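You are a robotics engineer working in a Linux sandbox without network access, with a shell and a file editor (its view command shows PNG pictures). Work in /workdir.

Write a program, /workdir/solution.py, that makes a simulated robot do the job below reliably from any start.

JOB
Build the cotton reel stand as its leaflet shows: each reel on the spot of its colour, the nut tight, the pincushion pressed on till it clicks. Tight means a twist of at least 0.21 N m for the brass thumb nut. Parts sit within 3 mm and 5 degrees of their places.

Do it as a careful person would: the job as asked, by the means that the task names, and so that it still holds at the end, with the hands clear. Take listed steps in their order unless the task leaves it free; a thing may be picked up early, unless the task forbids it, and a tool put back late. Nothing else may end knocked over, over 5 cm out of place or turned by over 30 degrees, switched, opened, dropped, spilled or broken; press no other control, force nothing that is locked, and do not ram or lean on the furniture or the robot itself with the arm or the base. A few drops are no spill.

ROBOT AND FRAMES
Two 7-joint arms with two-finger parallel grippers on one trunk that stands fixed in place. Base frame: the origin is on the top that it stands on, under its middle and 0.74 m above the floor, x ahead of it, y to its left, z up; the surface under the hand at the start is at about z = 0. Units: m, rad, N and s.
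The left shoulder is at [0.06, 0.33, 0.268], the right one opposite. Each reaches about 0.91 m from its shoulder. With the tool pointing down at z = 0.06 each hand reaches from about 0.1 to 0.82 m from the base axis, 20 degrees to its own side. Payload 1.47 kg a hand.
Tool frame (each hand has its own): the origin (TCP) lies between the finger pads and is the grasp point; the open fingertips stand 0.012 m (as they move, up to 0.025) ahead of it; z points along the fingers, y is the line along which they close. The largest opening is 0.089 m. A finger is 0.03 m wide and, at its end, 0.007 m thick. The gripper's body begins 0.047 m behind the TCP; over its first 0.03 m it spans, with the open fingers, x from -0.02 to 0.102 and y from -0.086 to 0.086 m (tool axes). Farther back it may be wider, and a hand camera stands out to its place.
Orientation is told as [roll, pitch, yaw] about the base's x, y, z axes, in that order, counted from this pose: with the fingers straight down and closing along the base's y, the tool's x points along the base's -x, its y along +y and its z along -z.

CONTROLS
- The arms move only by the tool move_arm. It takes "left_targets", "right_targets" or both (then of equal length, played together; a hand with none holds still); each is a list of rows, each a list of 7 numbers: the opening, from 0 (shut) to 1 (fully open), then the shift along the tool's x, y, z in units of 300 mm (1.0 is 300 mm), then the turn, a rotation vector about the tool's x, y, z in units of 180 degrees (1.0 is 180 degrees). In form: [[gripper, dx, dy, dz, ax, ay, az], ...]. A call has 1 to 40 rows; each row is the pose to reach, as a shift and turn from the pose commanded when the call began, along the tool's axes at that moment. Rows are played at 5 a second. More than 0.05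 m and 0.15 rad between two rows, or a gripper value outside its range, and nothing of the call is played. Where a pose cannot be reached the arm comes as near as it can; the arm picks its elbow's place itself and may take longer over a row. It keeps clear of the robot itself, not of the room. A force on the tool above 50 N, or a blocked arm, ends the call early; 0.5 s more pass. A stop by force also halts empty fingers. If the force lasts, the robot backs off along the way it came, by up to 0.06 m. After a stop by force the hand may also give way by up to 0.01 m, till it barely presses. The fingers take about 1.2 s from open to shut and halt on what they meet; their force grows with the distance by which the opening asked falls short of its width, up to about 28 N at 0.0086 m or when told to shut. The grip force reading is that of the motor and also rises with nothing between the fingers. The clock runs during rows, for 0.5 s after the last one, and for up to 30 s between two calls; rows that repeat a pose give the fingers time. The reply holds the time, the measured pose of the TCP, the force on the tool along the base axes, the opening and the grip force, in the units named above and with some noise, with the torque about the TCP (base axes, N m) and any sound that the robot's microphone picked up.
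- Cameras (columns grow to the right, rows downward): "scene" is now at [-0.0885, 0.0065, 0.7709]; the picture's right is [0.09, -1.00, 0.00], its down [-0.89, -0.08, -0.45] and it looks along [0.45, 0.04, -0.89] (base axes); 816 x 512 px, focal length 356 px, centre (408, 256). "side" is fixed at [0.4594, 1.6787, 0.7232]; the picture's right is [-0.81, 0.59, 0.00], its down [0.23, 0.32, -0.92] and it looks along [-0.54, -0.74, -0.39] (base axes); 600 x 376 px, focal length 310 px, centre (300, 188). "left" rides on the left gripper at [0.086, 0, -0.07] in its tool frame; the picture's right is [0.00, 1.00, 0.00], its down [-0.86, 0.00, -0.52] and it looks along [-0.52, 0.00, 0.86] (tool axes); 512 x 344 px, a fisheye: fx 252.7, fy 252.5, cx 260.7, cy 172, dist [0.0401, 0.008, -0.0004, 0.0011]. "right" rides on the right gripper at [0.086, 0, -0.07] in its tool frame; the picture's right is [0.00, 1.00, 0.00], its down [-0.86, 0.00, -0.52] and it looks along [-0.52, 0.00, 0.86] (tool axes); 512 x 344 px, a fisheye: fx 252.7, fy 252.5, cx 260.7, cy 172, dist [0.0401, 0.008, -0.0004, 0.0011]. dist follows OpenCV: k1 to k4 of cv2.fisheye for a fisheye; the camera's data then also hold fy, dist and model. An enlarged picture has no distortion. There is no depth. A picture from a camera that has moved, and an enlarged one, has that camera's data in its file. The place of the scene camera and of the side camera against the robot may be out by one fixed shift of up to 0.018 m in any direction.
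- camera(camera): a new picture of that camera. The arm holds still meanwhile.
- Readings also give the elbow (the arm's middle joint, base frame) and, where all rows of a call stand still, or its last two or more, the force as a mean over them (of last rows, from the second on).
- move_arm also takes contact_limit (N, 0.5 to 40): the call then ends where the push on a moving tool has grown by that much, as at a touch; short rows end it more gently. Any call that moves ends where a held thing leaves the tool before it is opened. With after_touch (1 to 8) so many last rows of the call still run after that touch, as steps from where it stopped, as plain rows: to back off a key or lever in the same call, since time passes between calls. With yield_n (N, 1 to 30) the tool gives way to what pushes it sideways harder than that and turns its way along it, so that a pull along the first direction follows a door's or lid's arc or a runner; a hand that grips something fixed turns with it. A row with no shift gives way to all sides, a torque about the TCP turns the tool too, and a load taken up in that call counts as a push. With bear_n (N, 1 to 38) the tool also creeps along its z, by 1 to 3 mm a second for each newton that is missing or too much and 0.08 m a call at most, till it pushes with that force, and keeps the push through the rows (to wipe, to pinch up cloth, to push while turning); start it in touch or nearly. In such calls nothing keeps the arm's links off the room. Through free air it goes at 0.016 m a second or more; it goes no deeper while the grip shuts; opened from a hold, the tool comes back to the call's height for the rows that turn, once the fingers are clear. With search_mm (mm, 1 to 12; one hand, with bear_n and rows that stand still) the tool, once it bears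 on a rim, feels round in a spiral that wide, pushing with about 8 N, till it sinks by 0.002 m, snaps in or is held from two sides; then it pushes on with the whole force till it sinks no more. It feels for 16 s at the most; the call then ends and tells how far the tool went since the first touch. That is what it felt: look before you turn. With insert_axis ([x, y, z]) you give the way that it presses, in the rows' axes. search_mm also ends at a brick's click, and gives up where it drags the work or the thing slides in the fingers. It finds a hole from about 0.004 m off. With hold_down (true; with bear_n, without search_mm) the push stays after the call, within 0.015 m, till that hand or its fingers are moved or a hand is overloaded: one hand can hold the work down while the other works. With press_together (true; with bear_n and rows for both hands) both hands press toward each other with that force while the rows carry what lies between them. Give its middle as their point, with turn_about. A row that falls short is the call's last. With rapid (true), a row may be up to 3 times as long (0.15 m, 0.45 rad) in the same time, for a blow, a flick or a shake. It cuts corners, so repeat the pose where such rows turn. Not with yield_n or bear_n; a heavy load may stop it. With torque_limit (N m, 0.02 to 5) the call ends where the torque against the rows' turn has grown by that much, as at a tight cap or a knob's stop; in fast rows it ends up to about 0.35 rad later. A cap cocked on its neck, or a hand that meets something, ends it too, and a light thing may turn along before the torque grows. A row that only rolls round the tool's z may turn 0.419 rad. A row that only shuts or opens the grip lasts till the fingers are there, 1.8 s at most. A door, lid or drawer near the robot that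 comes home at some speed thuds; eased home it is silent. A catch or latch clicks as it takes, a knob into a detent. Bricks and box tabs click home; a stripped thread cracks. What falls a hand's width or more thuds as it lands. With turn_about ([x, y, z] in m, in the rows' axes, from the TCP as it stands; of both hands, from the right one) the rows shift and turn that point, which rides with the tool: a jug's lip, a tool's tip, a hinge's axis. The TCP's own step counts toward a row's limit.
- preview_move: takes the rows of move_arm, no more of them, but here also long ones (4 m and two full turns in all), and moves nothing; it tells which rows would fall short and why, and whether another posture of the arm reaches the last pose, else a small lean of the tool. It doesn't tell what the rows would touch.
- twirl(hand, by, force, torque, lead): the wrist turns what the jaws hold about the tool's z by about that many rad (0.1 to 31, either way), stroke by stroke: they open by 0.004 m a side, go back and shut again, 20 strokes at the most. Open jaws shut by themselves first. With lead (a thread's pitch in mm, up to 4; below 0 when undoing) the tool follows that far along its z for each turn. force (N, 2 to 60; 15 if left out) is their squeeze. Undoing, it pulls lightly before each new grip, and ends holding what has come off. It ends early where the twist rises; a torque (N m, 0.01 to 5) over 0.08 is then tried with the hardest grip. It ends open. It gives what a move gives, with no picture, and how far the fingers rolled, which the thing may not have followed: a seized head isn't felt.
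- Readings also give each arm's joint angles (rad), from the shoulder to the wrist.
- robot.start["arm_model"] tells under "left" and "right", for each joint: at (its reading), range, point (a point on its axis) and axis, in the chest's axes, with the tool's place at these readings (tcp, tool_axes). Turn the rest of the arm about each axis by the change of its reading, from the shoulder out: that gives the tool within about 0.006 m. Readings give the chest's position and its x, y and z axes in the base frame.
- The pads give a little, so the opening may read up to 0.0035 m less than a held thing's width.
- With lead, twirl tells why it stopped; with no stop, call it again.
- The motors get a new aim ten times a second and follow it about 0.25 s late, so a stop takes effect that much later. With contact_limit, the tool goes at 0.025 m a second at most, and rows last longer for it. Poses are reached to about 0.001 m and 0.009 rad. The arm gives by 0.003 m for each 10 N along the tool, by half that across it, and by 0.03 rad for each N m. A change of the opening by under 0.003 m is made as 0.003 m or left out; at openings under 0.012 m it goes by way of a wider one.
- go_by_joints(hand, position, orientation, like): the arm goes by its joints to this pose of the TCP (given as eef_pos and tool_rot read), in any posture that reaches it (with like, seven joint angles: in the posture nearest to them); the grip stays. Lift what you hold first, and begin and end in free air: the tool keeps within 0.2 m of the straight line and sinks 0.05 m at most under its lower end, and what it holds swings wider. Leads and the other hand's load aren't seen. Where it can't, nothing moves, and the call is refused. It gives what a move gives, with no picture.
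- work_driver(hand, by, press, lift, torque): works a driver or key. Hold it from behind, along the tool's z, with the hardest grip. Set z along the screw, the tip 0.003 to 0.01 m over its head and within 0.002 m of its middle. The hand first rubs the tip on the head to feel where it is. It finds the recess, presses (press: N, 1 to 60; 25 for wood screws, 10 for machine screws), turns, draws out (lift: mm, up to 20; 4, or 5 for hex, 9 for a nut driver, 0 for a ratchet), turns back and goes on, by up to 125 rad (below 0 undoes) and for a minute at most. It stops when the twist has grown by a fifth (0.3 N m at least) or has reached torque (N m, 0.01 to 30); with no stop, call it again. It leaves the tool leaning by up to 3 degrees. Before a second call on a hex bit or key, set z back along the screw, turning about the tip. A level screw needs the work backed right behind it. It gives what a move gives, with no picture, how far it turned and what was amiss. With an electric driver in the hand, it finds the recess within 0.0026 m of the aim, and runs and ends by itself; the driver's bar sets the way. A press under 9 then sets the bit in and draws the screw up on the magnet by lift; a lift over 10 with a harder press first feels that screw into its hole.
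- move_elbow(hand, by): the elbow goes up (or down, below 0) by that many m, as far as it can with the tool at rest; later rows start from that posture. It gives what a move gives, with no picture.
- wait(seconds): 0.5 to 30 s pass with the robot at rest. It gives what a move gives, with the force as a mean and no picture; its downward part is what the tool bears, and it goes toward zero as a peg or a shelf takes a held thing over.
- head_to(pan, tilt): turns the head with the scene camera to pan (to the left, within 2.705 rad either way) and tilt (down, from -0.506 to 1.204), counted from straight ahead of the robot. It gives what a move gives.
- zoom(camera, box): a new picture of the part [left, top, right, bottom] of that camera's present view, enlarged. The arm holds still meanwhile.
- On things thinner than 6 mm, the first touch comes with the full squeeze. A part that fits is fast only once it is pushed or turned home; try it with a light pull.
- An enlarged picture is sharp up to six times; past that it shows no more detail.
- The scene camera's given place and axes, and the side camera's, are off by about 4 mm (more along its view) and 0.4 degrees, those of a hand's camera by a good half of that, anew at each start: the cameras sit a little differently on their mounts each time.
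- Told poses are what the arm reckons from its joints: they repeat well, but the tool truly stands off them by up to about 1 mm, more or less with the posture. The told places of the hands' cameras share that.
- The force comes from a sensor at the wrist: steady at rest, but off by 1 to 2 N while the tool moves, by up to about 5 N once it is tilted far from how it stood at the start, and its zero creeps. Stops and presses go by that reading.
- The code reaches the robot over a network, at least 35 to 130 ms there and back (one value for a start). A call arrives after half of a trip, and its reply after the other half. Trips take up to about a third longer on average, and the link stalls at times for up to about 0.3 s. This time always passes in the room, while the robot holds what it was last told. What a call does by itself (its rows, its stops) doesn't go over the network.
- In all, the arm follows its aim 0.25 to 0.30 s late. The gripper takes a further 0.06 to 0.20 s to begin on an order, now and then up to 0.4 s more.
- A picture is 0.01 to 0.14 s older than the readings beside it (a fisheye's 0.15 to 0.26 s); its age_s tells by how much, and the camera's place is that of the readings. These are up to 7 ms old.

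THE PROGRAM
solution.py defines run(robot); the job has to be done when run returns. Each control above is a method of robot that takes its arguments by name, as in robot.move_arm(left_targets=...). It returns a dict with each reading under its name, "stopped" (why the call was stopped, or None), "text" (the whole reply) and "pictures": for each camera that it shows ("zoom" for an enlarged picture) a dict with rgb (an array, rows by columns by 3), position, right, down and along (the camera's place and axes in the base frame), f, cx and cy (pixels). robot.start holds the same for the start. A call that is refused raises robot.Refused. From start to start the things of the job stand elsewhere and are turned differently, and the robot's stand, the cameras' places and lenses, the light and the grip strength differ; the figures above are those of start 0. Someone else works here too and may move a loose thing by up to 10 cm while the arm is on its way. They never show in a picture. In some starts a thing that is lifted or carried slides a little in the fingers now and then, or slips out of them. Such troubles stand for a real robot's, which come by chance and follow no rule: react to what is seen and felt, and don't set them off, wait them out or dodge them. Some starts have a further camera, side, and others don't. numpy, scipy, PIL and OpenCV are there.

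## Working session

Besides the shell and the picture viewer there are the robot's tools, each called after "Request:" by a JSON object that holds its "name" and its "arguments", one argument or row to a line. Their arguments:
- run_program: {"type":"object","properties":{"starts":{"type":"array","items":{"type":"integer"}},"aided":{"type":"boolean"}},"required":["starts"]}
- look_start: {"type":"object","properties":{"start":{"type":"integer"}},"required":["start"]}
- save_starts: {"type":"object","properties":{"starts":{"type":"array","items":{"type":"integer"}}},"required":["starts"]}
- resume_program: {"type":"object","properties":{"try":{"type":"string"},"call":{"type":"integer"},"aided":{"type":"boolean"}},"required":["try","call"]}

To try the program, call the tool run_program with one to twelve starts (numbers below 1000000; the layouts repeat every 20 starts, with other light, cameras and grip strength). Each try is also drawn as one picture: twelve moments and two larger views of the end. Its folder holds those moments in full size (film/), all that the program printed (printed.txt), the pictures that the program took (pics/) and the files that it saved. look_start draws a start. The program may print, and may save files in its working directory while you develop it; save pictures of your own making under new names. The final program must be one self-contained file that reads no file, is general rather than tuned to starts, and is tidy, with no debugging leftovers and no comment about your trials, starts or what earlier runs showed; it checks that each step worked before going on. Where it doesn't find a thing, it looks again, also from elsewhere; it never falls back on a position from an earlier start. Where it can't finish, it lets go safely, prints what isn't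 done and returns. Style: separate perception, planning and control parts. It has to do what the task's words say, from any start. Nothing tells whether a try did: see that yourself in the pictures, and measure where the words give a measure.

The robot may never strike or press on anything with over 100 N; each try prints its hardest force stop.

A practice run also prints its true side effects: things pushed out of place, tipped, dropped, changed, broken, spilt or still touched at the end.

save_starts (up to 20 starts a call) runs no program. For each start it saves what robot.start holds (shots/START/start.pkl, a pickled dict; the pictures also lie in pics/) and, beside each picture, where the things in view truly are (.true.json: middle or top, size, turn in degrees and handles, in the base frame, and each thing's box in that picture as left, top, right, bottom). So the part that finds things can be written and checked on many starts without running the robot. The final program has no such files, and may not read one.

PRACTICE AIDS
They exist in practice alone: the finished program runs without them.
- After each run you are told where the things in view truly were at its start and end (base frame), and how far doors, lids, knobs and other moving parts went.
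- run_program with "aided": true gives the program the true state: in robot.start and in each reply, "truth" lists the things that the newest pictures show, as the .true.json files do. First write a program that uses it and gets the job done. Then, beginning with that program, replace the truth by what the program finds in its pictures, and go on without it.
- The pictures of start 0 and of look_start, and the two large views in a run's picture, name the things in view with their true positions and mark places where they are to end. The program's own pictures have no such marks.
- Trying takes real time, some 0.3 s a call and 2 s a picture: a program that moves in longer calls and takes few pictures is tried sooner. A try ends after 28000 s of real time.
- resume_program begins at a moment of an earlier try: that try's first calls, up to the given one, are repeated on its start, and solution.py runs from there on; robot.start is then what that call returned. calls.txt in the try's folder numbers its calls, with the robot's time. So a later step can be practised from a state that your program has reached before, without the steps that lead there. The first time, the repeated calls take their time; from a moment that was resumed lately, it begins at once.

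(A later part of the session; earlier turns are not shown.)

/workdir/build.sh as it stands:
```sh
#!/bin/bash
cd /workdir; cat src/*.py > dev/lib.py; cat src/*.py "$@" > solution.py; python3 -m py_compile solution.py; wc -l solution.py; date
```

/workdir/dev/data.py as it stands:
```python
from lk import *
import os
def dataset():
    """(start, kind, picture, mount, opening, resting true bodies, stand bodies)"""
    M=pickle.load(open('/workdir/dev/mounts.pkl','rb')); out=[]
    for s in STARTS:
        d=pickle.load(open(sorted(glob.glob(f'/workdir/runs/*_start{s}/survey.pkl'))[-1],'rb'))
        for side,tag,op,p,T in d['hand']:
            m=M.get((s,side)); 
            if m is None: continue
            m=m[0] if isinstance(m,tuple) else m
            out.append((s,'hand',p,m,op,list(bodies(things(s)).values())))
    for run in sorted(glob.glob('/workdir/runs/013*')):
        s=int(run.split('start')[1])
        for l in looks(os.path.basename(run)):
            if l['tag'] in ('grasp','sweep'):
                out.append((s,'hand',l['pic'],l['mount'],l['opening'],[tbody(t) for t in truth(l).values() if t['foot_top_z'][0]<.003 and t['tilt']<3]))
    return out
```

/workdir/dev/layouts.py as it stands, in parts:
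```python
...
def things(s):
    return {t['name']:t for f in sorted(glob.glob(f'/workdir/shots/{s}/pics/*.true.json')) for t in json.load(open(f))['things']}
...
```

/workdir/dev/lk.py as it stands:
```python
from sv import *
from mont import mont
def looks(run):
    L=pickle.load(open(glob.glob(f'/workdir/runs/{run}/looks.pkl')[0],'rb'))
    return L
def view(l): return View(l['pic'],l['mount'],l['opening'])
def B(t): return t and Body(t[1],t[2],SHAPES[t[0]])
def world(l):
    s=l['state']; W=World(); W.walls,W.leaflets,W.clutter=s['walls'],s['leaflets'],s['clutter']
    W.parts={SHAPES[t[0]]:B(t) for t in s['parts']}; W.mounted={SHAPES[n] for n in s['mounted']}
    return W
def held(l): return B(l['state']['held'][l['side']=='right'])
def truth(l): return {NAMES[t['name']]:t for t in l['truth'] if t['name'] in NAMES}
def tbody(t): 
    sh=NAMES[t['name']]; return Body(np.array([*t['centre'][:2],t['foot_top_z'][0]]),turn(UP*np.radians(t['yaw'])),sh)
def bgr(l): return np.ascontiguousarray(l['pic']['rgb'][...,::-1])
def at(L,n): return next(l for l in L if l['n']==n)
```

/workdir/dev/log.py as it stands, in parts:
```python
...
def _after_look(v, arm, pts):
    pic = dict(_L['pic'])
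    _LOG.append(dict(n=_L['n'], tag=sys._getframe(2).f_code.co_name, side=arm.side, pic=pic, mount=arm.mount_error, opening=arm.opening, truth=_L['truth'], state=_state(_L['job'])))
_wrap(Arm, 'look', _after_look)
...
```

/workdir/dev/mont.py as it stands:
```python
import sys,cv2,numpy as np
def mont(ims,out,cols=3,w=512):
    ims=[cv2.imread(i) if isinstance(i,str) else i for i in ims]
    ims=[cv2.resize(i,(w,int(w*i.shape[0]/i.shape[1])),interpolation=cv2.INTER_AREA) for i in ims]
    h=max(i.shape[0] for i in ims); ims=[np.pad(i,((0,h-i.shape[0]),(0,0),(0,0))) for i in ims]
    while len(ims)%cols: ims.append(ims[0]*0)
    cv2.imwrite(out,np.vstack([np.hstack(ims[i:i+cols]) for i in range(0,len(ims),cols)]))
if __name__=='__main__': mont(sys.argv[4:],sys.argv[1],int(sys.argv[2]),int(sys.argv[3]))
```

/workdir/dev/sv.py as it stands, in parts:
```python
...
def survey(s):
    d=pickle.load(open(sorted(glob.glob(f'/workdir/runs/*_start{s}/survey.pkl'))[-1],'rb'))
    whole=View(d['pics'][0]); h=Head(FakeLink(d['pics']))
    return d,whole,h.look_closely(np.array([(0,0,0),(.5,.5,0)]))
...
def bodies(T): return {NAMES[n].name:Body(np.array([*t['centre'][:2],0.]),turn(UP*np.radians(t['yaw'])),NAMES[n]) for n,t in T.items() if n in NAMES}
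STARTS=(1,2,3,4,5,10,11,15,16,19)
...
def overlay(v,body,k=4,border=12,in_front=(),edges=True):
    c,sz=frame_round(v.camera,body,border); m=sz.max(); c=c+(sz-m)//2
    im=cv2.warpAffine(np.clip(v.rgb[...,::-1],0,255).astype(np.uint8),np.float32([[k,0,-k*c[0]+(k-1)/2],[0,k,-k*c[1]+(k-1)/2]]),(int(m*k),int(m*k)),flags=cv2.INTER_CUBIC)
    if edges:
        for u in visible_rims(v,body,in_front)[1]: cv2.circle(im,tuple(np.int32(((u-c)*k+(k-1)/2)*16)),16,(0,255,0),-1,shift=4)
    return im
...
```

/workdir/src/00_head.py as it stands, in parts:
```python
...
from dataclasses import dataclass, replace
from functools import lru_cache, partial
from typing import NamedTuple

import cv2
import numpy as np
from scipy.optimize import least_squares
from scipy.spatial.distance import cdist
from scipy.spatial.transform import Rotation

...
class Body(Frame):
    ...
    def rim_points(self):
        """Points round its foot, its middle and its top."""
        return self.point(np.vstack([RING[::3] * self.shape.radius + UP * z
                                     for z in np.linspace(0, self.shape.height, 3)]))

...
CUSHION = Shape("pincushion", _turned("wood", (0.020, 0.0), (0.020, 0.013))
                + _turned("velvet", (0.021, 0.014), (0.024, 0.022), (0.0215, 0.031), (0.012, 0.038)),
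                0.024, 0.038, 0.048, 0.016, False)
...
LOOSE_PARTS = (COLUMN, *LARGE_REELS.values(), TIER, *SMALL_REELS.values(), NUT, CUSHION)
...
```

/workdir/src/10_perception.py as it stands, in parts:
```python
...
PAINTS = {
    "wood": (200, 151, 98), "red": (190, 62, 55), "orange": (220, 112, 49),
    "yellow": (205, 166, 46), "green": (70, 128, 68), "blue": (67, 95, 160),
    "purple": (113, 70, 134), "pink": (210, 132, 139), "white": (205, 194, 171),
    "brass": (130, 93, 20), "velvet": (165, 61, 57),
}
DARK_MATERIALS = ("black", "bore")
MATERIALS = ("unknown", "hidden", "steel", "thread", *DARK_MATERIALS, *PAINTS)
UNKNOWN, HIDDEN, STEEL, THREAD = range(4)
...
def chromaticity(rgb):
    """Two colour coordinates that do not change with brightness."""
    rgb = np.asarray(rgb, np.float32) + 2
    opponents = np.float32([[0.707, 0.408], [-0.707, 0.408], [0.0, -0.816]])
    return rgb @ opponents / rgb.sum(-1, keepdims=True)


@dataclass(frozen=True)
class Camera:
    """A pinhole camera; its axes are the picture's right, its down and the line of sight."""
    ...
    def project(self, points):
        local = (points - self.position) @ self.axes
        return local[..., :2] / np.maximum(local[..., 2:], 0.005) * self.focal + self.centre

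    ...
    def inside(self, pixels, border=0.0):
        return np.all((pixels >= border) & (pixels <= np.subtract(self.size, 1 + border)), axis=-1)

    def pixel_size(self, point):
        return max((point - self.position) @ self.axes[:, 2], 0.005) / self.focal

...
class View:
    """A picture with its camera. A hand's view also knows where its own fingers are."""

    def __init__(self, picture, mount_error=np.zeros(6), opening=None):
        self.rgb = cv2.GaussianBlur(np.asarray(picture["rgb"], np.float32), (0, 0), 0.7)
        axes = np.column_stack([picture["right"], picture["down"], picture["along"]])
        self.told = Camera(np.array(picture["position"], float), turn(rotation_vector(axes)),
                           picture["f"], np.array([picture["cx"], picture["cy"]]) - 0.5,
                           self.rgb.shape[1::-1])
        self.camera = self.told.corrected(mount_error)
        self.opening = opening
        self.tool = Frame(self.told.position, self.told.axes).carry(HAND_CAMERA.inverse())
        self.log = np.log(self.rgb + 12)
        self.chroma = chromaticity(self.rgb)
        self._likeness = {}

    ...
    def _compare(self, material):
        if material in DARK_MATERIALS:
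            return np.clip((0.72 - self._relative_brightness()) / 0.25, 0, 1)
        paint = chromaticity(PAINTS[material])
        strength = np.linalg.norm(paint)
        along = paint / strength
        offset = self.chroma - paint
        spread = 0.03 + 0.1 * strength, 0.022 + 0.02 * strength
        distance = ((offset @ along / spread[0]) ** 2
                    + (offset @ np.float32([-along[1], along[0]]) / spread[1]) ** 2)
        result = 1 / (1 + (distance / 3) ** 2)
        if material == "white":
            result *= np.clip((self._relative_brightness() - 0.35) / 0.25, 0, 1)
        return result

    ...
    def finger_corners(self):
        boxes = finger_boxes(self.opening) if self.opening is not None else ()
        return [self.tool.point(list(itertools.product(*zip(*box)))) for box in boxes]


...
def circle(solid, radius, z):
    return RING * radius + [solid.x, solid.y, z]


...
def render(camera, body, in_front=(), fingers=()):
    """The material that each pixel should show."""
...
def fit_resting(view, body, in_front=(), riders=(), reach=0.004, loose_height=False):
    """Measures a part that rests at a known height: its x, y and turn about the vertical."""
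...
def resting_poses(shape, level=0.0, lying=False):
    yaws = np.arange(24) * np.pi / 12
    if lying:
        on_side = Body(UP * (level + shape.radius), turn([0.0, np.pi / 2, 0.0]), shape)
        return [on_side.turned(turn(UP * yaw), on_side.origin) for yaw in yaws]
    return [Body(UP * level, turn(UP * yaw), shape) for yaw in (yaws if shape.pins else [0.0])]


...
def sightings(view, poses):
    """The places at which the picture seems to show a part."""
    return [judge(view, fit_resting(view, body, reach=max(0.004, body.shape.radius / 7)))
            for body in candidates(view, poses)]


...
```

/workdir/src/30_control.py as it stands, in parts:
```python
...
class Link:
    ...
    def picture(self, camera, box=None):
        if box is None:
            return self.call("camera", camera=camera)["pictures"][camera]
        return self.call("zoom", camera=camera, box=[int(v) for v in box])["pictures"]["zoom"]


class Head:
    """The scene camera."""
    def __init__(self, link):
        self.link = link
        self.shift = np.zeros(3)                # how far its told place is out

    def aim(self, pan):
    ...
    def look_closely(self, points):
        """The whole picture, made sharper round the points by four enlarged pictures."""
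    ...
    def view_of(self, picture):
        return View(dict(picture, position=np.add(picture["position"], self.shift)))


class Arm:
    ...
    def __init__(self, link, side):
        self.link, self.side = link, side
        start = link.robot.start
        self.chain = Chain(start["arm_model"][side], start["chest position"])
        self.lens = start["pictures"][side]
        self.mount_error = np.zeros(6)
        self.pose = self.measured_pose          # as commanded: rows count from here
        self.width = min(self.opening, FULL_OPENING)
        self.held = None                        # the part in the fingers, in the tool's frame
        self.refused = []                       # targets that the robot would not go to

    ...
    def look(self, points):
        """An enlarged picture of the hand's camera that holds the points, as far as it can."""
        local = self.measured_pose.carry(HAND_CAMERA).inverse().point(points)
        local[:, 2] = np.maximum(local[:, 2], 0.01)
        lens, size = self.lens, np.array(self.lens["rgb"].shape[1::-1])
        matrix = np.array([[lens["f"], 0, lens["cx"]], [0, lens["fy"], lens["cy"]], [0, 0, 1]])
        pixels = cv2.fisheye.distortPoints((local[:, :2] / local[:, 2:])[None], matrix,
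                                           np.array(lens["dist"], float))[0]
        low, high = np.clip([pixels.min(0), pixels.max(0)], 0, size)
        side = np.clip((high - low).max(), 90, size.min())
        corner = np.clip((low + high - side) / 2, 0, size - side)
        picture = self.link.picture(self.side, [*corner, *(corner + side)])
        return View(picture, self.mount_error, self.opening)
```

```bash
cd /workdir/dev && cat sv.py t_det.py t_world.py | head -150; ls ../shots/0 ../shots/0/pics; cat > t_wb.py <<'EOF'
from data import *
def tab(rgb):
    s=cv2.blur(np.asarray(rgb,np.float32),(5,5))[::4,::4].reshape(-1,3)
    r=np.log(s[:,[0,2]]+2)-np.log(s[:,1:2]+2)
    ok=(np.linalg.norm(r-[-.12,.03],axis=1)<.3)&(s[:,1]>50)
    r=r[ok]
    if len(r)<10: return 'none'
    w=r@[.707,-.707]
    q=np.percentile(w,[10,25,50,90])
    m=r[(w>=q[0])&(w<=q[2])].mean(0)
    return f'{ok.mean():.2f} {np.round(m,2)} warm {np.round(q,2)} G {np.median(s[ok,1]):.0f}'
for run in ('013_start0','013_start9','013_start13'):
    s=run.split('start')[1]
    st=pickle.load(open(f'../shots/{s}/start.pkl','rb'))
    for k,p in st['pictures'].items(): print(run,k,tab(p['rgb']))
    for l in looks(run)[:40:3]:
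        print('   ',l['n'],l['side'],l['tag'][:8],tab(l['pic']['rgb']))
EOF
python t_wb.py
```

```text
from lib import *
import pickle,glob
from layouts import things
np.set_printoptions(precision=4,suppress=True,linewidth=200)
class FakeLink:
    def __init__(s,pics): s.pics=list(pics)
    def picture(s,*a): return s.pics.pop(0)
def survey(s):
    d=pickle.load(open(sorted(glob.glob(f'/workdir/runs/*_start{s}/survey.pkl'))[-1],'rb'))
    whole=View(d['pics'][0]); h=Head(FakeLink(d['pics']))
    return d,whole,h.look_closely(np.array([(0,0,0),(.5,.5,0)]))
if __name__=='__main__':
    from mont import mont
    mont([survey(s)[2].rgb[...,::-1].astype(np.uint8) for s in (0,1,10,19)],'/tmp/m.png',2,1000)
NAMES={'reel stand base':BASE,'turned column':COLUMN,'upper tier':TIER,'brass thumb nut':NUT,'pincushion':CUSHION,**{f'{c} cotton reel':s for c,s in LARGE_REELS.items()},**{f'small {c} cotton reel':s for c,s in SMALL_REELS.items()}}
def bodies(T): return {NAMES[n].name:Body(np.array([*t['centre'][:2],0.]),turn(UP*np.radians(t['yaw'])),NAMES[n]) for n,t in T.items() if n in NAMES}
STARTS=(1,2,3,4,5,10,11,15,16,19)
SHAPES={s.name:s for s in (BASE,*LOOSE_PARTS)}
def overlay(v,body,k=4,border=12,in_front=(),edges=True):
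    c,sz=frame_round(v.camera,body,border); m=sz.max(); c=c+(sz-m)//2
    im=cv2.warpAffine(np.clip(v.rgb[...,::-1],0,255).astype(np.uint8),np.float32([[k,0,-k*c[0]+(k-1)/2],[0,k,-k*c[1]+(k-1)/2]]),(int(m*k),int(m*k)),flags=cv2.INTER_CUBIC)
    if edges:
        for u in visible_rims(v,body,in_front)[1]: cv2.circle(im,tuple(np.int32(((u-c)*k+(k-1)/2)*16)),16,(0,255,0),-1,shift=4)
    return im
def handpics(s):
    d=pickle.load(open(sorted(glob.glob(f'/workdir/runs/*_start{s}/survey.pkl'))[-1],'rb'))
    return [(side,tag,View(p,opening=op),bodies(T)) for side,tag,op,p,T in d['hand']]
from sv import *
import sys,time
def label(b,B):
    n=min(B,key=lambda n:np.linalg.norm(B[n].origin-b.origin)-B[n].shape.radius)
    return n.replace('small ','s')[:4] if np.linalg.norm(B[n].origin-b.origin)<B[n].shape.radius+.03 else f'({b.origin[0]:.2f},{b.origin[1]:.2f})'
for s in map(int,sys.argv[1:]):
    d,whole,v=survey(s); B=bodies(things(s)); out=[]; t0=time.time()
    for shape in (BASE,*LOOSE_PARTS):
        S=sorted(sightings(v,resting_poses(shape)),key=lambda x:-x.score)
        tr=B[shape.name]
        good=[x for x in S if np.linalg.norm(x.body.origin-tr.origin)<0.04]; bad=[x for x in S if np.linalg.norm(x.body.origin-tr.origin)>=0.04]
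        out.append(f"{shape.name.replace(' reel','').replace('small ','s')[:4]} {good[0].score if good else 0:.2f}"+(f"/{bad[0].score:.2f}{label(bad[0].body,B)}" if bad and bad[0].score>.55 else ''))
    print(s,' '.join(out),round(time.time()-t0,1),flush=True)
from sv import *
import sys,time
from mont import mont
ims=[]
for s in map(int,sys.argv[1:]):
    d,whole,v=survey(s); B=bodies(things(s)); t0=time.time()
    W=World(); W.read_room(whole); W.read_table(v)
    err={sh.name:np.linalg.norm(b.origin-B[sh.name].origin) for sh,b in W.parts.items()}
    print(s,'missing',[sh.name for sh in (BASE,*LOOSE_PARTS) if sh not in W.parts],'maxerr',round(max(err.values()),3),'clutter',len(W.clutter),round(time.time()-t0,1),flush=True)
    im=np.clip(v.rgb[...,::-1],0,255).astype(np.uint8).copy()
    for x,y,r,top in W.clutter:
        a,b=v.camera.project(np.array([[x,y,0],[x,y,top]])); cv2.line(im,tuple(np.int32(a)),tuple(np.int32(b)),(0,255,0),1); cv2.circle(im,tuple(np.int32(a)),2,(255,0,255),-1)
    ims.append(im[200:1050]); pickle.dump(W.clutter,open(f'clutter{s}.pkl','wb'))
mont(ims,f'/tmp/w{sys.argv[1]}.png',2,900)
../shots/0:
pics
start.pkl

../shots/0/pics:
000_left.json
000_left.png
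000_left.true.json
000_right.json
000_right.png
000_right.true.json
000_scene.json
000_scene.png
000_scene.true.json
000_side.json
000_side.png
000_side.true.json
013_start0 scene 0.53 [-0.03 -0.04] warm [-0.05 -0.01  0.06  0.17] G 151
013_start0 right 0.50 [-0.04 -0.04] warm [-0.04 -0.01  0.04  0.17] G 143
013_start0 left 0.55 [-0.04 -0.01] warm [-0.05 -0.02  0.01  0.17] G 155
013_start0 side 0.29 [-0.1   0.01] warm [-0.11 -0.1  -0.01  0.14] G 171
    19 left calibrat 0.44 [-0.02 -0.03] warm [-0.03  0.01  0.04  0.16] G 139
    28 left calibrat 0.49 [-0.04 -0.  ] warm [-0.05 -0.04  0.02  0.14] G 111
    46 right calibrat 0.49 [-0.04 -0.01] warm [-0.05 -0.03  0.01  0.15] G 118
    62 left measure_ 0.58 [-0.05  0.  ] warm [-0.06 -0.04 -0.01  0.12] G 122
    76 left inspect 0.32 [-0.03 -0.01] warm [-0.04 -0.03  0.02  0.13] G 117
    94 left measure_ 0.35 [-0.01 -0.03] warm [-0.03 -0.01  0.07  0.11] G 86
    122 left grasp 0.72 [-0.03 -0.02] warm [-0.05 -0.01  0.01  0.09] G 184
    131 left line_up 0.31 [-0.02 -0.02] warm [-0.03 -0.01  0.03  0.18] G 133
    152 left measure_ 0.33 [-0.02 -0.03] warm [-0.06 -0.02  0.07  0.14] G 120
    163 left inspect 0.32 [-0.02 -0.03] warm [-0.03  0.01  0.03  0.13] G 131
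    178 left measure_ 0.27 [-0.01 -0.03] warm [-0.01 -0.    0.07  0.15] G 133
    195 left grasp 0.89 [-0.04 -0.01] warm [-0.05 -0.02 -0.01  0.01] G 181
    207 left line_up 0.34 [-0.02 -0.03] warm [-0.04 -0.01  0.04  0.13] G 134
    228 left measure_ 0.47 [-0.06  0.04] warm [-0.08 -0.08 -0.05  0.09] G 125
013_start9 scene 0.89 [-0.1   0.08] warm [-0.23 -0.19 -0.04  0.11] G 123
013_start9 right 0.79 [-0.16  0.1 ] warm [-0.2  -0.18 -0.14  0.13] G 100
013_start9 left 0.77 [-0.19  0.16] warm [-0.26 -0.25 -0.23  0.04] G 123
013_start9 side 0.69 [-0.01 -0.01] warm [-0.16 -0.01  0.15  0.18] G 151
    24 left calibrat 0.55 [-0.2   0.17] warm [-0.27 -0.26 -0.25 -0.21] G 93
    33 left calibrat 0.53 [-0.19  0.16] warm [-0.26 -0.25 -0.24 -0.11] G 92
    51 right calibrat 0.53 [-0.16  0.1 ] warm [-0.2  -0.19 -0.17 -0.15] G 81
    68 left sweep 0.68 [-0.2   0.17] warm [-0.27 -0.26 -0.25  0.03] G 145
    82 right sweep 0.88 [-0.15  0.09] warm [-0.19 -0.18 -0.11  0.13] G 102
    99 right sweep 0.82 [-0.16  0.1 ] warm [-0.19 -0.18 -0.16  0.11] G 100
    126 left sweep 0.79 [-0.19  0.16] warm [-0.26 -0.25 -0.22  0.  ] G 120
    141 left sweep 0.82 [-0.18  0.16] warm [-0.26 -0.25 -0.13  0.05] G 120
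    154 left sweep 0.84 [-0.15  0.13] warm [-0.26 -0.24 -0.05  0.06] G 111
013_start13 scene 0.65 [-0.07 -0.  ] warm [-0.07 -0.06 -0.01  0.16] G 109
013_start13 right 0.78 [-0.14  0.03] warm [-0.15 -0.14  0.    0.15] G 111
013_start13 left 0.76 [-0.15  0.02] warm [-0.13 -0.12 -0.1   0.16] G 101
013_start13 side 0.63 [ 0.   -0.07] warm [-0.15  0.04  0.15  0.18] G 152
    21 left calibrat 0.55 [-0.15  0.03] warm [-0.13 -0.12 -0.12 -0.1 ] G 92
    30 left calibrat 0.51 [-0.15  0.02] warm [-0.13 -0.12 -0.11 -0.04] G 88
    51 right calibrat 0.52 [-0.17  0.06] warm [-0.17 -0.16 -0.15 -0.09] G 83
    67 left measure_ 0.61 [-0.16  0.04] warm [-0.15 -0.14 -0.13 -0.09] G 115
    81 left inspect 0.26 [-0.15  0.03] warm [-0.13 -0.12 -0.11 -0.02] G 86
    94 left measure_ 0.22 [-0.15  0.04] warm [-0.14 -0.13 -0.13 -0.1 ] G 124
    122 left grasp 0.79 [-0.15  0.02] warm [-0.13 -0.12 -0.11 -0.09] G 91
    134 left line_up 0.29 [-0.13  0.02] warm [-0.12 -0.11 -0.1  -0.04] G 94
    151 left measure_ 0.35 [-0.13  0.02] warm [-0.12 -0.1  -0.09 -0.05] G 111
    162 left inspect 0.35 [-0.13  0.02] warm [-0.13 -0.11 -0.09  0.12] G 96
    177 left measure_ 0.25 [-0.11 -0.  ] warm [-0.09 -0.08 -0.02  0.13] G 107
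    196 left grasp 0.90 [-0.15  0.03] warm [-0.13 -0.13 -0.12 -0.1 ] G 91
    208 left line_up 0.37 [-0.14  0.02] warm [-0.12 -0.12 -0.1   0.05] G 96
    230 right measure_ 0.34 [-0.17  0.07] warm [-0.18 -0.17 -0.16 -0.09] G 114
```

```bash
cd /workdir && python - <<'EOF'
import re
p='src/10_perception.py'; s=open(p).read()
s=s.replace('''DARK_MATERIALS = ("black", "bore")
''','''TABLE_PAINT = np.array([118.0, 133.0, 137.0])
SUNLIGHT = np.array([1.15, 1.0, 0.87])          # how a patch of sun tints a colour
DARK_MATERIALS = ("black", "bore")
''')
s=s.replace('''@dataclass(frozen=True)
class Camera:''','''def white_balance(rgb):
    """Gains that take out the tint of the lamps and the camera, told by the shaded table."""
    pixels = cv2.blur(np.float32(rgb), (5, 5))[::4, ::4].reshape(-1, 3)
    gains = np.log(TABLE_PAINT / (pixels[pixels[:, 1] > 45] + 1))
    gains -= gains[:, 1:2]
    gains = gains[np.linalg.norm(gains, axis=1) < 0.36]
    coolest_first = gains[np.argsort(gains[:, 2] - gains[:, 0])]
    return np.float32(np.exp(np.median(coolest_first[:len(gains) // 5], axis=0)))


@dataclass(frozen=True)
class Camera:''')
s=s.replace('''    def __init__(self, picture, mount_error=np.zeros(6), opening=None):
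        self.rgb = cv2.GaussianBlur(np.asarray(picture["rgb"], np.float32), (0, 0), 0.7)
''','''    def __init__(self, picture, gains, mount_error=np.zeros(6), opening=None):
        self.rgb = cv2.GaussianBlur(np.float32(picture["rgb"]) * gains, (0, 0), 0.7)
''')
open(p,'w').write(s)
p='src/30_control.py'; s=open(p).read()
s=s.replace('''        self.shift = np.zeros(3)                # how far its told place is out
''','''        self.gains = white_balance(link.robot.start["pictures"]["scene"]["rgb"])
        self.shift = np.zeros(3)                # how far its told place is out
''')
s=s.replace('''position=np.add(picture["position"], self.shift)))''','''position=np.add(picture["position"], self.shift)), self.gains)''')
s=s.replace('''        self.mount_error = np.zeros(6)
''','''        self.gains = white_balance(self.lens["rgb"])
        self.mount_error = np.zeros(6)
''')
s=s.replace("View(picture, self.mount_error, self.opening)","View(picture, self.gains, self.mount_error, self.opening)")
open(p,'w').write(s)
p='dev/log.py'; s=open(p).read()
s=s.replace("mount=arm.mount_error,","gains=arm.gains, mount=arm.mount_error,")
open(p,'w').write(s)
p='dev/sv.py'; s=open(p).read()
s=s.replace('''class FakeLink:
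    def __init__(s,pics): s.pics=list(pics)''','''from functools import lru_cache
from types import SimpleNamespace
@lru_cache(None)
def start(s): return pickle.load(open(f'/workdir/shots/{s}/start.pkl','rb'))
@lru_cache(None)
def gains(s,cam): return white_balance(start(s)['pictures'][cam]['rgb'])
class FakeLink:
    def __init__(s,pics,st): s.pics=list(pics); s.robot=SimpleNamespace(start=start(st))''')
s=s.replace("whole=View(d['pics'][0]); h=Head(FakeLink(d['pics']))","whole=View(d['pics'][0],gains(s,'scene')); h=Head(FakeLink(d['pics'],s))")
s=s.replace("return d,whole,h.look_closely(np.array([(0,0,0),(.5,.5,0)]))","return d,whole,h.view_of(h.look_closely(np.array([(0,0,0),(.5,.5,0)])))")
s=s.replace("View(p,opening=op)","View(p,gains(s,side),opening=op)")
s+='''
SHOTS=list(range(20))+list(range(100,120))
def pinhole(p,f=260,size=(640,440)):
    K=np.array([[p['f'],0,p['cx']-.5],[0,p['fy'],p['cy']-.5],[0,0,1]]); P=np.array([[f,0,size[0]/2-.5],[0,f,size[1]/2-.5],[0,0,1.]])
    m1,m2=cv2.fisheye.initUndistortRectifyMap(K,np.array(p['dist'],float),np.eye(3),P,size,cv2.CV_32FC1)
    return dict(p,rgb=cv2.remap(p['rgb'],m1,m2,cv2.INTER_CUBIC),f=f,cx=size[0]/2,cy=size[1]/2)
def shot_view(s,cam):
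    p=start(s)['pictures'][cam]
    if cam=='scene': return View(p,gains(s,cam))
    return View(pinhole(p),gains(s,cam),opening=.0888)
'''
open(p,'w').write(s)
p='dev/lk.py'; s=open(p).read()
s=s.replace('''    return L
''','''    for l in L:
        if 'gains' not in l: l['gains']=gains(int(run.split('start')[1]),l['side'])
    return L
''',1)
s=s.replace("View(l['pic'],l['mount']","View(l['pic'],l['gains'],l['mount']")
open(p,'w').write(s)
EOF
cat > dev/data.py <<'EOF'
from lk import *
import os
def dataset():
    """(start, view, resting true bodies)"""
    M=pickle.load(open('/workdir/dev/mounts.pkl','rb')); out=[]
    for s in STARTS:
        d=pickle.load(open(sorted(glob.glob(f'/workdir/runs/*_start{s}/survey.pkl'))[-1],'rb'))
        for side,tag,op,p,T in d['hand']:
            m=M.get((s,side)); 
            if m is None: continue
            m=m[0] if isinstance(m,tuple) else m
            yield (s,View(p,gains(s,side),m,op),list(bodies(things(s)).values()))
    for run in sorted(glob.glob('/workdir/runs/013*')):
        s=int(run.split('start')[1])
        for l in looks(os.path.basename(run)):
            if l['tag'] in ('grasp','sweep'):
                yield (s,view(l),[tbody(t) for t in truth(l).values() if t['foot_top_z'][0]<.003 and t['tilt']<3])
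EOF
./build.sh dev/log.py; cd dev; cat t_col.py; cat > t_wb2.py <<'EOF'
from data import *
for s in SHOTS:
    print(s,*[np.round(np.log(gains(s,c))[[0,2]],2) for c in ('scene','left','right')],end=' | ' if s%2==0 else '\n')
EOF
python t_wb2.py
```

```text
2039 solution.py
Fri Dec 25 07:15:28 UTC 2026
from data import *
rows=[]
for s,kind,p,m,op,Bs in dataset():
    v=View(p,m,op); rgb=v.rgb
    lc=np.log(rgb[...,[0,2]]+4)-np.log(rgb[...,[1]]+4)
    for b in Bs:
        if not v.camera.inside(v.camera.project(b.middle),25) or v.camera.pixel_size(b.middle)>.0008: continue
        f=fit_resting(v,b)
        if f.support<.4: continue
        lab=render(v.camera,f.body,[o for o in Bs if o is not b and np.linalg.norm(o.origin-v.camera.position)<np.linalg.norm(b.origin-v.camera.position)],v.finger_corners())
        own=(lab>0).astype(np.uint8); k=int(.012/v.camera.pixel_size(b.middle))
        ring=(cv2.dilate(own,np.ones((2*k+1,)*2,np.uint8))>0)&(cv2.dilate(own,np.ones((5,5),np.uint8))==0)
        br=rgb[...,1]; ring&=br>=np.median(br[ring])
        for mi in np.unique(lab):
            if MATERIALS[mi] not in PAINTS: continue
            mask=cv2.erode((lab==mi).astype(np.uint8),np.ones((3,3),np.uint8))>0
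            if mask.sum()<30: continue
            rows.append((s,b.shape.name,MATERIALS[mi],np.median(rgb[mask],0),np.median(rgb[ring],0),np.median(rgb[40:300].reshape(-1,3),0),np.median(lc[40:300].reshape(-1,2),0)))
pickle.dump(rows,open('colours.pkl','wb'))
LC=lambda c: np.log(c[[0,2]]+4)-np.log(c[1]+4)
for mat in PAINTS:
    R=[r for r in rows if r[2]==mat and (mat in('wood','brass','velvet') or 'reel' in r[1])]
    a=np.array([LC(r[3]) for r in R]); ring=np.array([LC(r[4]) for r in R]); gl=np.array([r[6] for r in R])
    print(f'{mat:7s}',len(R),'mean',a.mean(0).round(2),'sd',a.std(0).round(3),'ring',(a-ring).std(0).round(3),'global',(a-gl).std(0).round(3))
for s in sorted({r[0] for r in rows}):
    R=[r for r in rows if r[0]==s and r[2]=='wood']; g=np.array([r[6] for r in R]); w=np.array([LC(r[3]) for r in R]); q=np.array([LC(r[4]) for r in R])
    print(s,len(R),'view',np.median(g,0).round(2),'ring',np.median(q,0).round(2),q.std(0).round(2),'wood',np.median(w,0).round(2),w.std(0).round(2))
0 [-0.07  0.03] [-0.06  0.02] [-0.06  0.04] | 1 [-0.02  0.06] [-0.03  0.07] [0.04 0.04]
2 [-0.01  0.  ] [-0.03  0.02] [-0.01  0.  ] | 3 [ 0.02 -0.04] [ 0.03 -0.06] [-0.   -0.06]
4 [0.02 0.01] [ 0.04 -0.01] [ 0.06 -0.02] | 5 [ 0.03 -0.04] [ 0.09 -0.07] [ 0.06 -0.05]
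6 [-0.   -0.03] [-0.02 -0.01] [ 0.01 -0.05] | 7 [-0.    0.02] [-0.07  0.04] [-0.01  0.03]
8 [ 0.   -0.03] [ 0.02 -0.05] [ 0.02 -0.04] | 9 [ 0.07 -0.1 ] [ 0.08 -0.15] [ 0.05 -0.09]
10 [-0.01  0.03] [0.01 0.04] [0.01 0.05] | 11 [-0.04 -0.02] [ 0.03 -0.07] [ 0.06 -0.06]
12 [ 0.02 -0.03] [ 0.03 -0.01] [ 0.04 -0.01] | 13 [-0.04  0.01] [ 0.04 -0.  ] [ 0.05 -0.02]
14 [ 0.03 -0.06] [ 0.05 -0.05] [ 0.   -0.01] | 15 [0.01 0.05] [-0.01  0.02] [0.02 0.03]
16 [-0.01  0.  ] [-0.04 -0.01] [-0.01  0.04] | 17 [ 0.04 -0.07] [ 0.05 -0.07] [ 0.05 -0.05]
18 [ 0.   -0.02] [ 0.02 -0.03] [ 0.05 -0.04] | 19 [-0.02 -0.  ] [ 0.03 -0.06] [ 0.01 -0.03]
100 [ 0.09 -0.05] [ 0.04 -0.06] [ 0.06 -0.08] | 101 [ 0.07 -0.07] [ 0.06 -0.09] [-0.05 -0.  ]
102 [ 0.03 -0.  ] [ 0.02 -0.  ] [ 0.07 -0.02] | 103 [0.02 0.01] [0.01 0.02] [0.01 0.02]
104 [-0.04  0.06] [-0.02  0.02] [0.02 0.  ] | 105 [-0.03  0.04] [0.02 0.  ] [-0.01  0.03]
106 [ 0.08 -0.09] [ 0.09 -0.09] [ 0.02 -0.03] | 107 [-0.09  0.04] [ 0.02 -0.01] [ 0.02 -0.02]
108 [ 0.   -0.03] [ 0.08 -0.08] [ 0.   -0.04] | 109 [ 0.02 -0.  ] [0.   0.03] [0.   0.03]
110 [ 0.09 -0.08] [ 0.08 -0.08] [ 0.01 -0.06] | 111 [ 0.04 -0.07] [-0.03 -0.05] [ 0.01 -0.03]
112 [ 0.02 -0.04] [ 0.01 -0.03] [ 0.03 -0.04] | 113 [ 0.   -0.03] [-0.01 -0.01] [-0.02  0.03]
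114 [-0.05  0.01] [ 0.06 -0.05] [ 0.01 -0.  ] | 115 [ 0.05 -0.04] [ 0.03 -0.02] [0.02 0.  ]
116 [-0.07  0.04] [-0.07  0.03] [ 0.01 -0.01] | 117 [-0.01 -0.01] [ 0.08 -0.09] [ 0.04 -0.04]
118 [-0.   -0.02] [-0.01 -0.01] [ 0.05 -0.03] | 119 [-0.02  0.01] [-0.04  0.02] [0.   0.03]
```

```bash
cd /workdir/dev && cat > t_col.py <<'EOF'
from data import *
rows=[]; rng=np.random.default_rng(0)
def items():
    yield from dataset()
    for s in SHOTS:
        for c in ('left','right'): yield s,shot_view(s,c),list(bodies(things(s%20)).values())
for s,v,Bs in items():
    rgb=v.rgb
    for b in Bs:
        if not v.camera.inside(v.camera.project(b.middle),40) or v.camera.pixel_size(b.middle)>.0014: continue
        f=fit_resting(v,b,reach=.006)
        if f.support<.45 and b.shape is not CUSHION: continue
        lab=render(v.camera,f.body,[o for o in Bs if o is not b and np.linalg.norm(o.origin-v.camera.position)<np.linalg.norm(b.origin-v.camera.position)],v.finger_corners())
        for mi in np.unique(lab):
            if MATERIALS[mi] not in PAINTS: continue
            mask=cv2.erode((lab==mi).astype(np.uint8),np.ones((3,3),np.uint8))>0
            if mask.sum()<30: continue
            rows.append((s,b.shape.name,MATERIALS[mi],rgb[mask][rng.integers(0,mask.sum(),12)],np.median(rgb[mask],0)))
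pickle.dump(rows,open('colours.pkl','wb'))
EOF
time python t_col.py; cat > t_colplot.py <<'EOF'
from data import *
rows=pickle.load(open('colours.pkl','rb'))
S=1500; im=np.full((900,1000,3),255,np.uint8)
P=lambda c: tuple(np.int32([330+c[0]*S,520-c[1]*S]))
for r in rows:
    col=tuple(int(x) for x in PAINTS[r[2]][::-1]) if r[2] not in('white','velvet') else (90,90,90) if r[2]=='white' else (0,0,0)
    for c in chromaticity(r[3][:4]): cv2.circle(im,P(c),1,col,-1)
# contours
yy,xx=np.mgrid[:900,:1000]; v=View.__new__(View); v.chroma=np.float32(np.dstack([(xx-330)/S,(520-yy)/S])); v._relative_brightness=lambda:1
for m in PAINTS:
    cs,_=cv2.findContours((v._compare(m)>.5).astype(np.uint8),cv2.RETR_LIST,cv2.CHAIN_APPROX_NONE); cv2.drawContours(im,cs,-1,tuple(int(x*.8) for x in PAINTS[m][::-1]),1)
    R=np.array([r[4] for r in rows if r[2]==m]); R=R/R[:,1:2]*PAINTS[m][1]
    print(m,len(R),PAINTS[m],np.percentile(R,50,axis=0).round(),np.percentile(R,5,axis=0).round(),np.percentile(R,95,axis=0).round())
for t in (TABLE_PAINT,TABLE_PAINT*SUNLIGHT): cv2.drawMarker(im,P(chromaticity(t)),(0,0,0))
cv2.imwrite('/tmp/c.png',im)
EOF
python t_colplot.py
```

```text
wood 415 (200, 151, 98) [202. 151.  98.] [188. 151.  90.] [209. 151. 116.]
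red 141 (190, 62, 55) [198.  62.  54.] [151.  62.  49.] [225.  62.  58.]
orange 147 (220, 112, 49) [227. 112.  46.] [207. 112.  37.] [235. 112.  62.]
yellow 145 (205, 166, 46) [207. 166.  45.] [202. 166.  36.] [213. 166.  62.]
green 142 (70, 128, 68) [ 70. 128.  67.] [ 65. 128.  61.] [ 85. 128.  80.]
blue 140 (67, 95, 160) [ 66.  95. 159.] [ 61.  95. 141.] [ 78.  95. 168.]
purple 137 (113, 70, 134) [117.  70. 136.] [ 99.  70. 111.] [124.  70. 147.]
pink 74 (210, 132, 139) [213. 132. 137.] [205. 132. 124.] [221. 132. 143.]
white 76 (205, 194, 171) [208. 194. 171.] [201. 194. 160.] [217. 194. 178.]
brass 38 (130, 93, 20) [132.  93.  21.] [124.  93.  17.] [135.  93.  30.]
velvet 34 (165, 61, 57) [173.  61.  61.] [154.  61.  56.] [188.  61.  62.]
real	0m48.518s
user	0m48.250s
sys	0m0.788s
```

View /tmp/c.png

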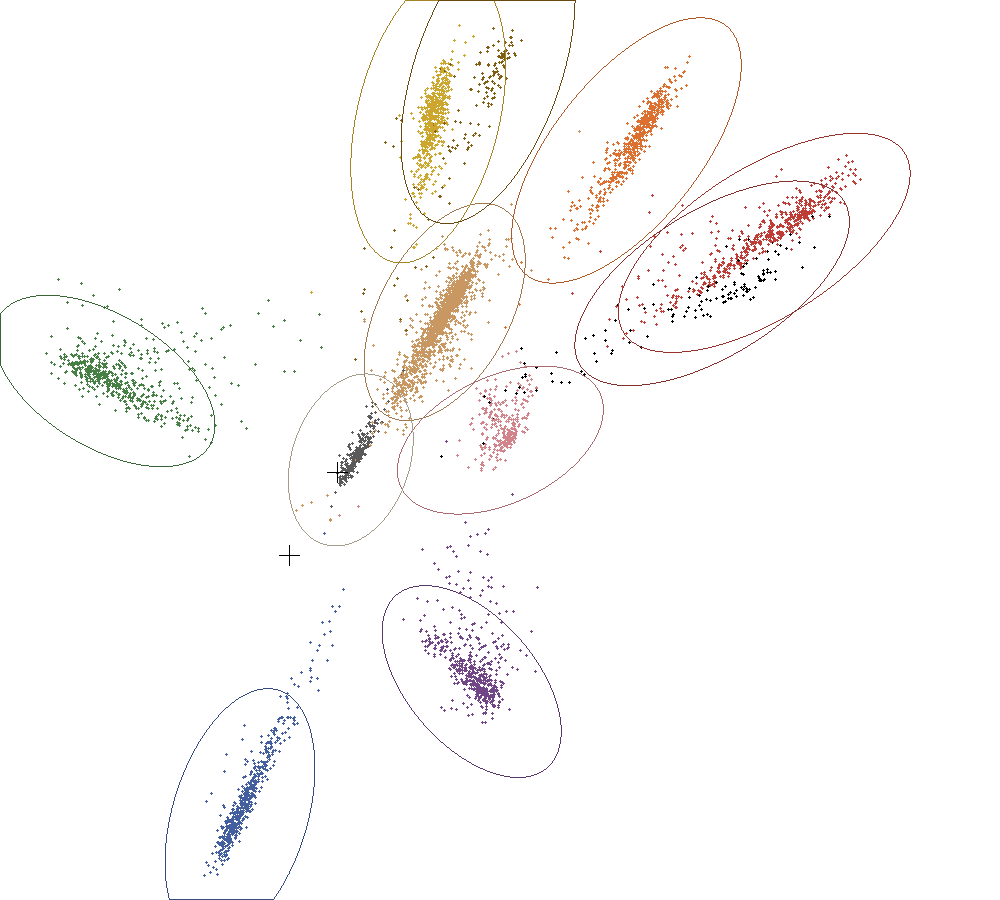

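```bash
cd /workdir && python - <<'EOF'
p='src/10_perception.py'; s=open(p).read()
old=s[s.index('        paint = chromaticity(PAINTS[material])'):s.index('        if material == "white":')]
new='''        paint, sunlit = chromaticity([PAINTS[material], SUNLIGHT * PAINTS[material]])
        strength = np.linalg.norm(paint)
        x, y = paint / strength
        scale = np.float32([[x, -y], [y, x]]) / np.float32([0.03 + 0.1 * strength,
                                                            0.02 + 0.02 * strength])
        offset, tint = (self.chroma - paint) @ scale, (sunlit - paint) @ scale
        offset -= np.clip(offset @ tint / (tint @ tint), 0, 1)[..., None] * tint
        result = 1 / (1 + ((offset ** 2).sum(-1) / 3) ** 2)
'''
s=s.replace(old,new)
s=s.replace("SUNLIGHT = np.array([1.15, 1.0, 0.87]) ","SUNLIGHT = np.array([1.07, 1.0, 0.88]) ")
old=s[s.index('    "wood": (200'):s.index('}\nTABLE_PAINT')]
new='''    "wood": (197, 151, 104), "red": (187, 62, 56), "orange": (218, 112, 51),
    "yellow": (204, 166, 49), "green": (70, 128, 71), "blue": (66, 95, 159),
    "purple": (114, 70, 135), "pink": (210, 132, 140), "white": (204, 194, 175),
    "brass": (130, 93, 23), "velvet": (169, 61, 62),
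'''
s=s.replace(old,new)
open(p,'w').write(s)
EOF
./build.sh dev/log.py; cd dev; cat > t_det2.py <<'EOF'
from data import *
import sys,collections
from multiprocessing import Pool
def job(k):
    s,v,Bs=ITEMS[k]; out=[]
    for shape in LOOSE_PARTS:
        tr=[b for b in Bs if b.shape is shape]
        S=sightings(v,resting_poses(shape))
        good=[x.score for x in S if tr and np.linalg.norm(x.body.origin-tr[0].origin)<.015]
        bad=[x for x in S if not tr or np.linalg.norm(x.body.origin-tr[0].origin)>=.03]
        vis=None
        if tr and v.camera.inside(v.camera.project(tr[0].rim_points()),3).all():
            a=(render(v.camera,tr[0])>1).sum(); e=v.camera.position
            b=(render(v.camera,tr[0],[o for o in Bs if o is not tr[0] and np.linalg.norm(o.origin-e)<np.linalg.norm(tr[0].origin-e)],v.finger_corners())>1).sum()
            if b>.9*a: vis=max(good,default=0)
        out.append((k,s,shape.name,vis,v.camera.pixel_size(tr[0].middle) if tr else 0,max([x.score for x in bad],default=0),tr and tr[0]))
    return out
ITEMS=list(dataset())[::int(sys.argv[1])]
R=sum(Pool(2).map(job,range(len(ITEMS))),[]) if 0 else sum(map(job,range(len(ITEMS))),[])
low=[]
for sh in LOOSE_PARTS:
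    r=[x for x in R if x[2]==sh.name and x[3] is not None and x[4]<.0011]
    sc=np.array([x[3] for x in r])
    print(f'{sh.name:18s}',len(r),np.percentile(sc,[0,5,25,50]).round(2),'false',np.sort([x[5] for x in R if x[2]==sh.name])[-3:].round(2))
    low+=[x for x in r if x[3]<.62]
ims=[]
for k,s,n,sc,px,_,b in low[:40]:
    im=overlay(ITEMS[k][1],b,4,14,edges=False); im=cv2.resize(im,(200,200)); cv2.putText(im,f'{s} {k} {n[:9]} {sc:.2f}',(2,14),0,.45,(0,255,0)); ims.append(im)
if ims: mont(ims,'/tmp/m.png',8,200)
EOF
time python t_det2.py 1
```

```text
2039 solution.py
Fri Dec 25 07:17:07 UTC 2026
Still running in the background as job /tmp/bash_jobs.1000/ab82de2a4348 (pid 3723).
```

```bash
cd /workdir/dev; sleep 5; time python t_det.py 1 2 3 4 5 10 11 15 16 19
```

```text
1 base 0.92 colu 0.90/0.67sbla red 0.79 oran 0.81 yell 0.82 gree 0.74 blue 0.69 purp 0.75 uppe 0.88 swhi 0.86 sbla 0.87 spin 0.78 thum 0.91/0.72yell pinc 0.82 15.7
2 base 0.94 colu 0.95 red 0.79 oran 0.82 yell 0.83 gree 0.73 blue 0.68 purp 0.76 uppe 0.95 swhi 0.87 sbla 0.87 spin 0.82/0.59sbla thum 0.91/0.58yell pinc 0.84 12.0
3 base 0.95 colu 0.96/0.63base red 0.78 oran 0.81 yell 0.83 gree 0.72 blue 0.67 purp 0.77 uppe 0.95 swhi 0.88 sbla 0.84 spin 0.81/0.56sbla thum 0.92/0.68yell pinc 0.85 13.1
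4 base 0.87 colu 0.95/0.65sbla red 0.77 oran 0.84 yell 0.79 gree 0.74 blue 0.65 purp 0.71 uppe 0.92 swhi 0.73 sbla 0.82 spin 0.77 thum 0.78/0.62yell pinc 0.84 13.1
5 base 0.91 colu 0.95 red 0.81 oran 0.79 yell 0.79 gree 0.75 blue 0.71 purp 0.75 uppe 0.94 swhi 0.84 sbla 0.91 spin 0.80/0.61sbla thum 0.91/0.67yell pinc 0.83 21.6
10 base 0.85 colu 0.93/0.62sbla red 0.80 oran 0.84 yell 0.77 gree 0.73 blue 0.66 purp 0.74 uppe 0.93 swhi 0.00 sbla 0.85 spin 0.81 thum 0.92/0.72yell pinc 0.81 22.6
11 base 0.89 colu 0.94/0.59sbla red 0.82 oran 0.88 yell 0.80 gree 0.73 blue 0.67 purp 0.74 uppe 0.95 swhi 0.84 sbla 0.86 spin 0.80 thum 0.00/0.56yell pinc 0.78 22.9
15 base 0.94 colu 0.93/0.56(0.56,0.05) red 0.78 oran 0.78 yell 0.77 gree 0.73 blue 0.70 purp 0.73 uppe 0.94 swhi 0.85 sbla 0.87 spin 0.76 thum 0.88/0.65yell pinc 0.81 22.7
16 base 0.94 colu 0.95/0.61swhi red 0.76 oran 0.80 yell 0.77 gree 0.72 blue 0.68 purp 0.74 uppe 0.94 swhi 0.87 sbla 0.82 spin 0.79 thum 0.91/0.60yell pinc 0.82 19.6
19 base 0.94 colu 0.94/0.66sbla red 0.79 oran 0.80 yell 0.79 gree 0.72 blue 0.71 purp 0.77 uppe 0.95 swhi 0.86 sbla 0.84/0.56spin spin 0.82 thum 0.93/0.56yell pinc 0.80 13.0
real	7m1.563s
user	3m0.347s
sys	0m28.703s
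```

```bash
cd /workdir/dev; cat > t_det2.py <<'EOF'
from data import *
import sys,itertools
def items(kind):
    if kind=='data': yield from dataset()
    else:
        for s in SHOTS:
            for c in ('left','right'): yield s,shot_view(s,c),list(bodies(things(s%20)).values())
R=[]; ims=[]
for k,(s,v,Bs) in enumerate(items(sys.argv[1])):
    if k%int(sys.argv[2]): continue
    for shape in LOOSE_PARTS:
        tr=[b for b in Bs if b.shape is shape]
        S=sightings(v,resting_poses(shape))
        good=[x.score for x in S if tr and np.linalg.norm(x.body.origin-tr[0].origin)<.015]
        bad=[x for x in S if not tr or np.linalg.norm(x.body.origin-tr[0].origin)>=.03]
        vis=None
        if tr and v.camera.inside(v.camera.project(tr[0].rim_points()),3).all():
            a=(render(v.camera,tr[0])>1).sum(); e=v.camera.position
            b=(render(v.camera,tr[0],[o for o in Bs if o is not tr[0] and np.linalg.norm(o.origin-e)<np.linalg.norm(tr[0].origin-e)],v.finger_corners())>1).sum()
            if b>.9*a and v.camera.pixel_size(tr[0].middle)<.0016: vis=max(good,default=0)
        R.append((k,s,shape.name,vis,0,max([x.score for x in bad],default=0)))
        if vis is not None and vis<.62 and len(ims)<40:
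            im=cv2.resize(overlay(v,tr[0],4,14,edges=False),(200,200)); cv2.putText(im,f'{s} {k} {shape.name[:9]} {vis:.2f}',(2,14),0,.45,(0,255,0)); ims.append(im)
for sh in LOOSE_PARTS:
    sc=np.array([x[3] for x in R if x[2]==sh.name and x[3] is not None])
    print(f'{sh.name:18s}',len(sc),np.percentile(sc,[0,5,25,50]).round(2),'false',np.sort([x[5] for x in R if x[2]==sh.name])[-3:].round(2))
if ims: mont(ims,f'/tmp/m_{sys.argv[1]}.png',8,200)
EOF
export OMP_NUM_THREADS=1; (timeout 550 python t_det2.py data 2 > /tmp/d1.txt 2>&1 &  timeout 550 python t_det2.py shots 1 > /tmp/d2.txt 2>&1; wait); cat /tmp/d1.txt /tmp/d2.txt
```

```text
column             5 [0.95 0.95 0.95 0.95] false [0.59 0.65 0.66]
red reel           5 [0.81 0.81 0.81 0.83] false [0.38 0.42 0.42]
orange reel        2 [0.88 0.88 0.89 0.9 ] false [0.47 0.47 0.49]
yellow reel        4 [0.85 0.85 0.86 0.88] false [0.41 0.43 0.44]
green reel         5 [0.77 0.78 0.83 0.86] false [0.27 0.34 0.42]
blue reel          8 [0.51 0.51 0.58 0.75] false [0.33 0.41 0.52]
purple reel        5 [0.73 0.74 0.82 0.84] false [0.38 0.43 0.51]
upper tier         11 [0.   0.44 0.91 0.94] false [0.49 0.57 0.61]
small white reel   11 [0.7  0.73 0.83 0.86] false [0.59 0.6  0.61]
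small black reel   8 [0.76 0.79 0.89 0.92] false [0.64 0.67 0.69]
small pink reel    14 [0.65 0.67 0.71 0.76] false [0.62 0.64 0.64]
thumb nut          12 [0.83 0.83 0.86 0.89] false [0.71 0.72 0.74]
pincushion         9 [0.68 0.68 0.68 0.74] false [0.5  0.5  0.54]
column             32 [0.66 0.71 0.79 0.83] false [0.68 0.69 0.71]
red reel           20 [0.48 0.49 0.6  0.63] false [0.35 0.43 0.54]
orange reel        33 [0.49 0.63 0.69 0.71] false [0.47 0.48 0.48]
yellow reel        22 [0.57 0.62 0.65 0.68] false [0.46 0.66 0.67]
green reel         33 [0.44 0.46 0.49 0.55] false [0.27 0.29 0.32]
blue reel          32 [0.   0.36 0.43 0.47] false [0.26 0.27 0.27]
purple reel        23 [0.42 0.44 0.5  0.53] false [0.27 0.31 0.31]
upper tier         24 [0.82 0.83 0.88 0.92] false [0.58 0.6  0.71]
small white reel   21 [0.57 0.66 0.68 0.73] false [0.64 0.67 0.67]
small black reel   29 [0.61 0.62 0.66 0.72] false [0.65 0.67 0.72]
small pink reel    22 [0.39 0.56 0.62 0.66] false [0.52 0.56 0.56]
thumb nut          24 [0.7  0.71 0.78 0.82] false [0.79 0.8  0.83]
pincushion         25 [0.   0.11 0.61 0.75] false [0.61 0.61 0.62]
```

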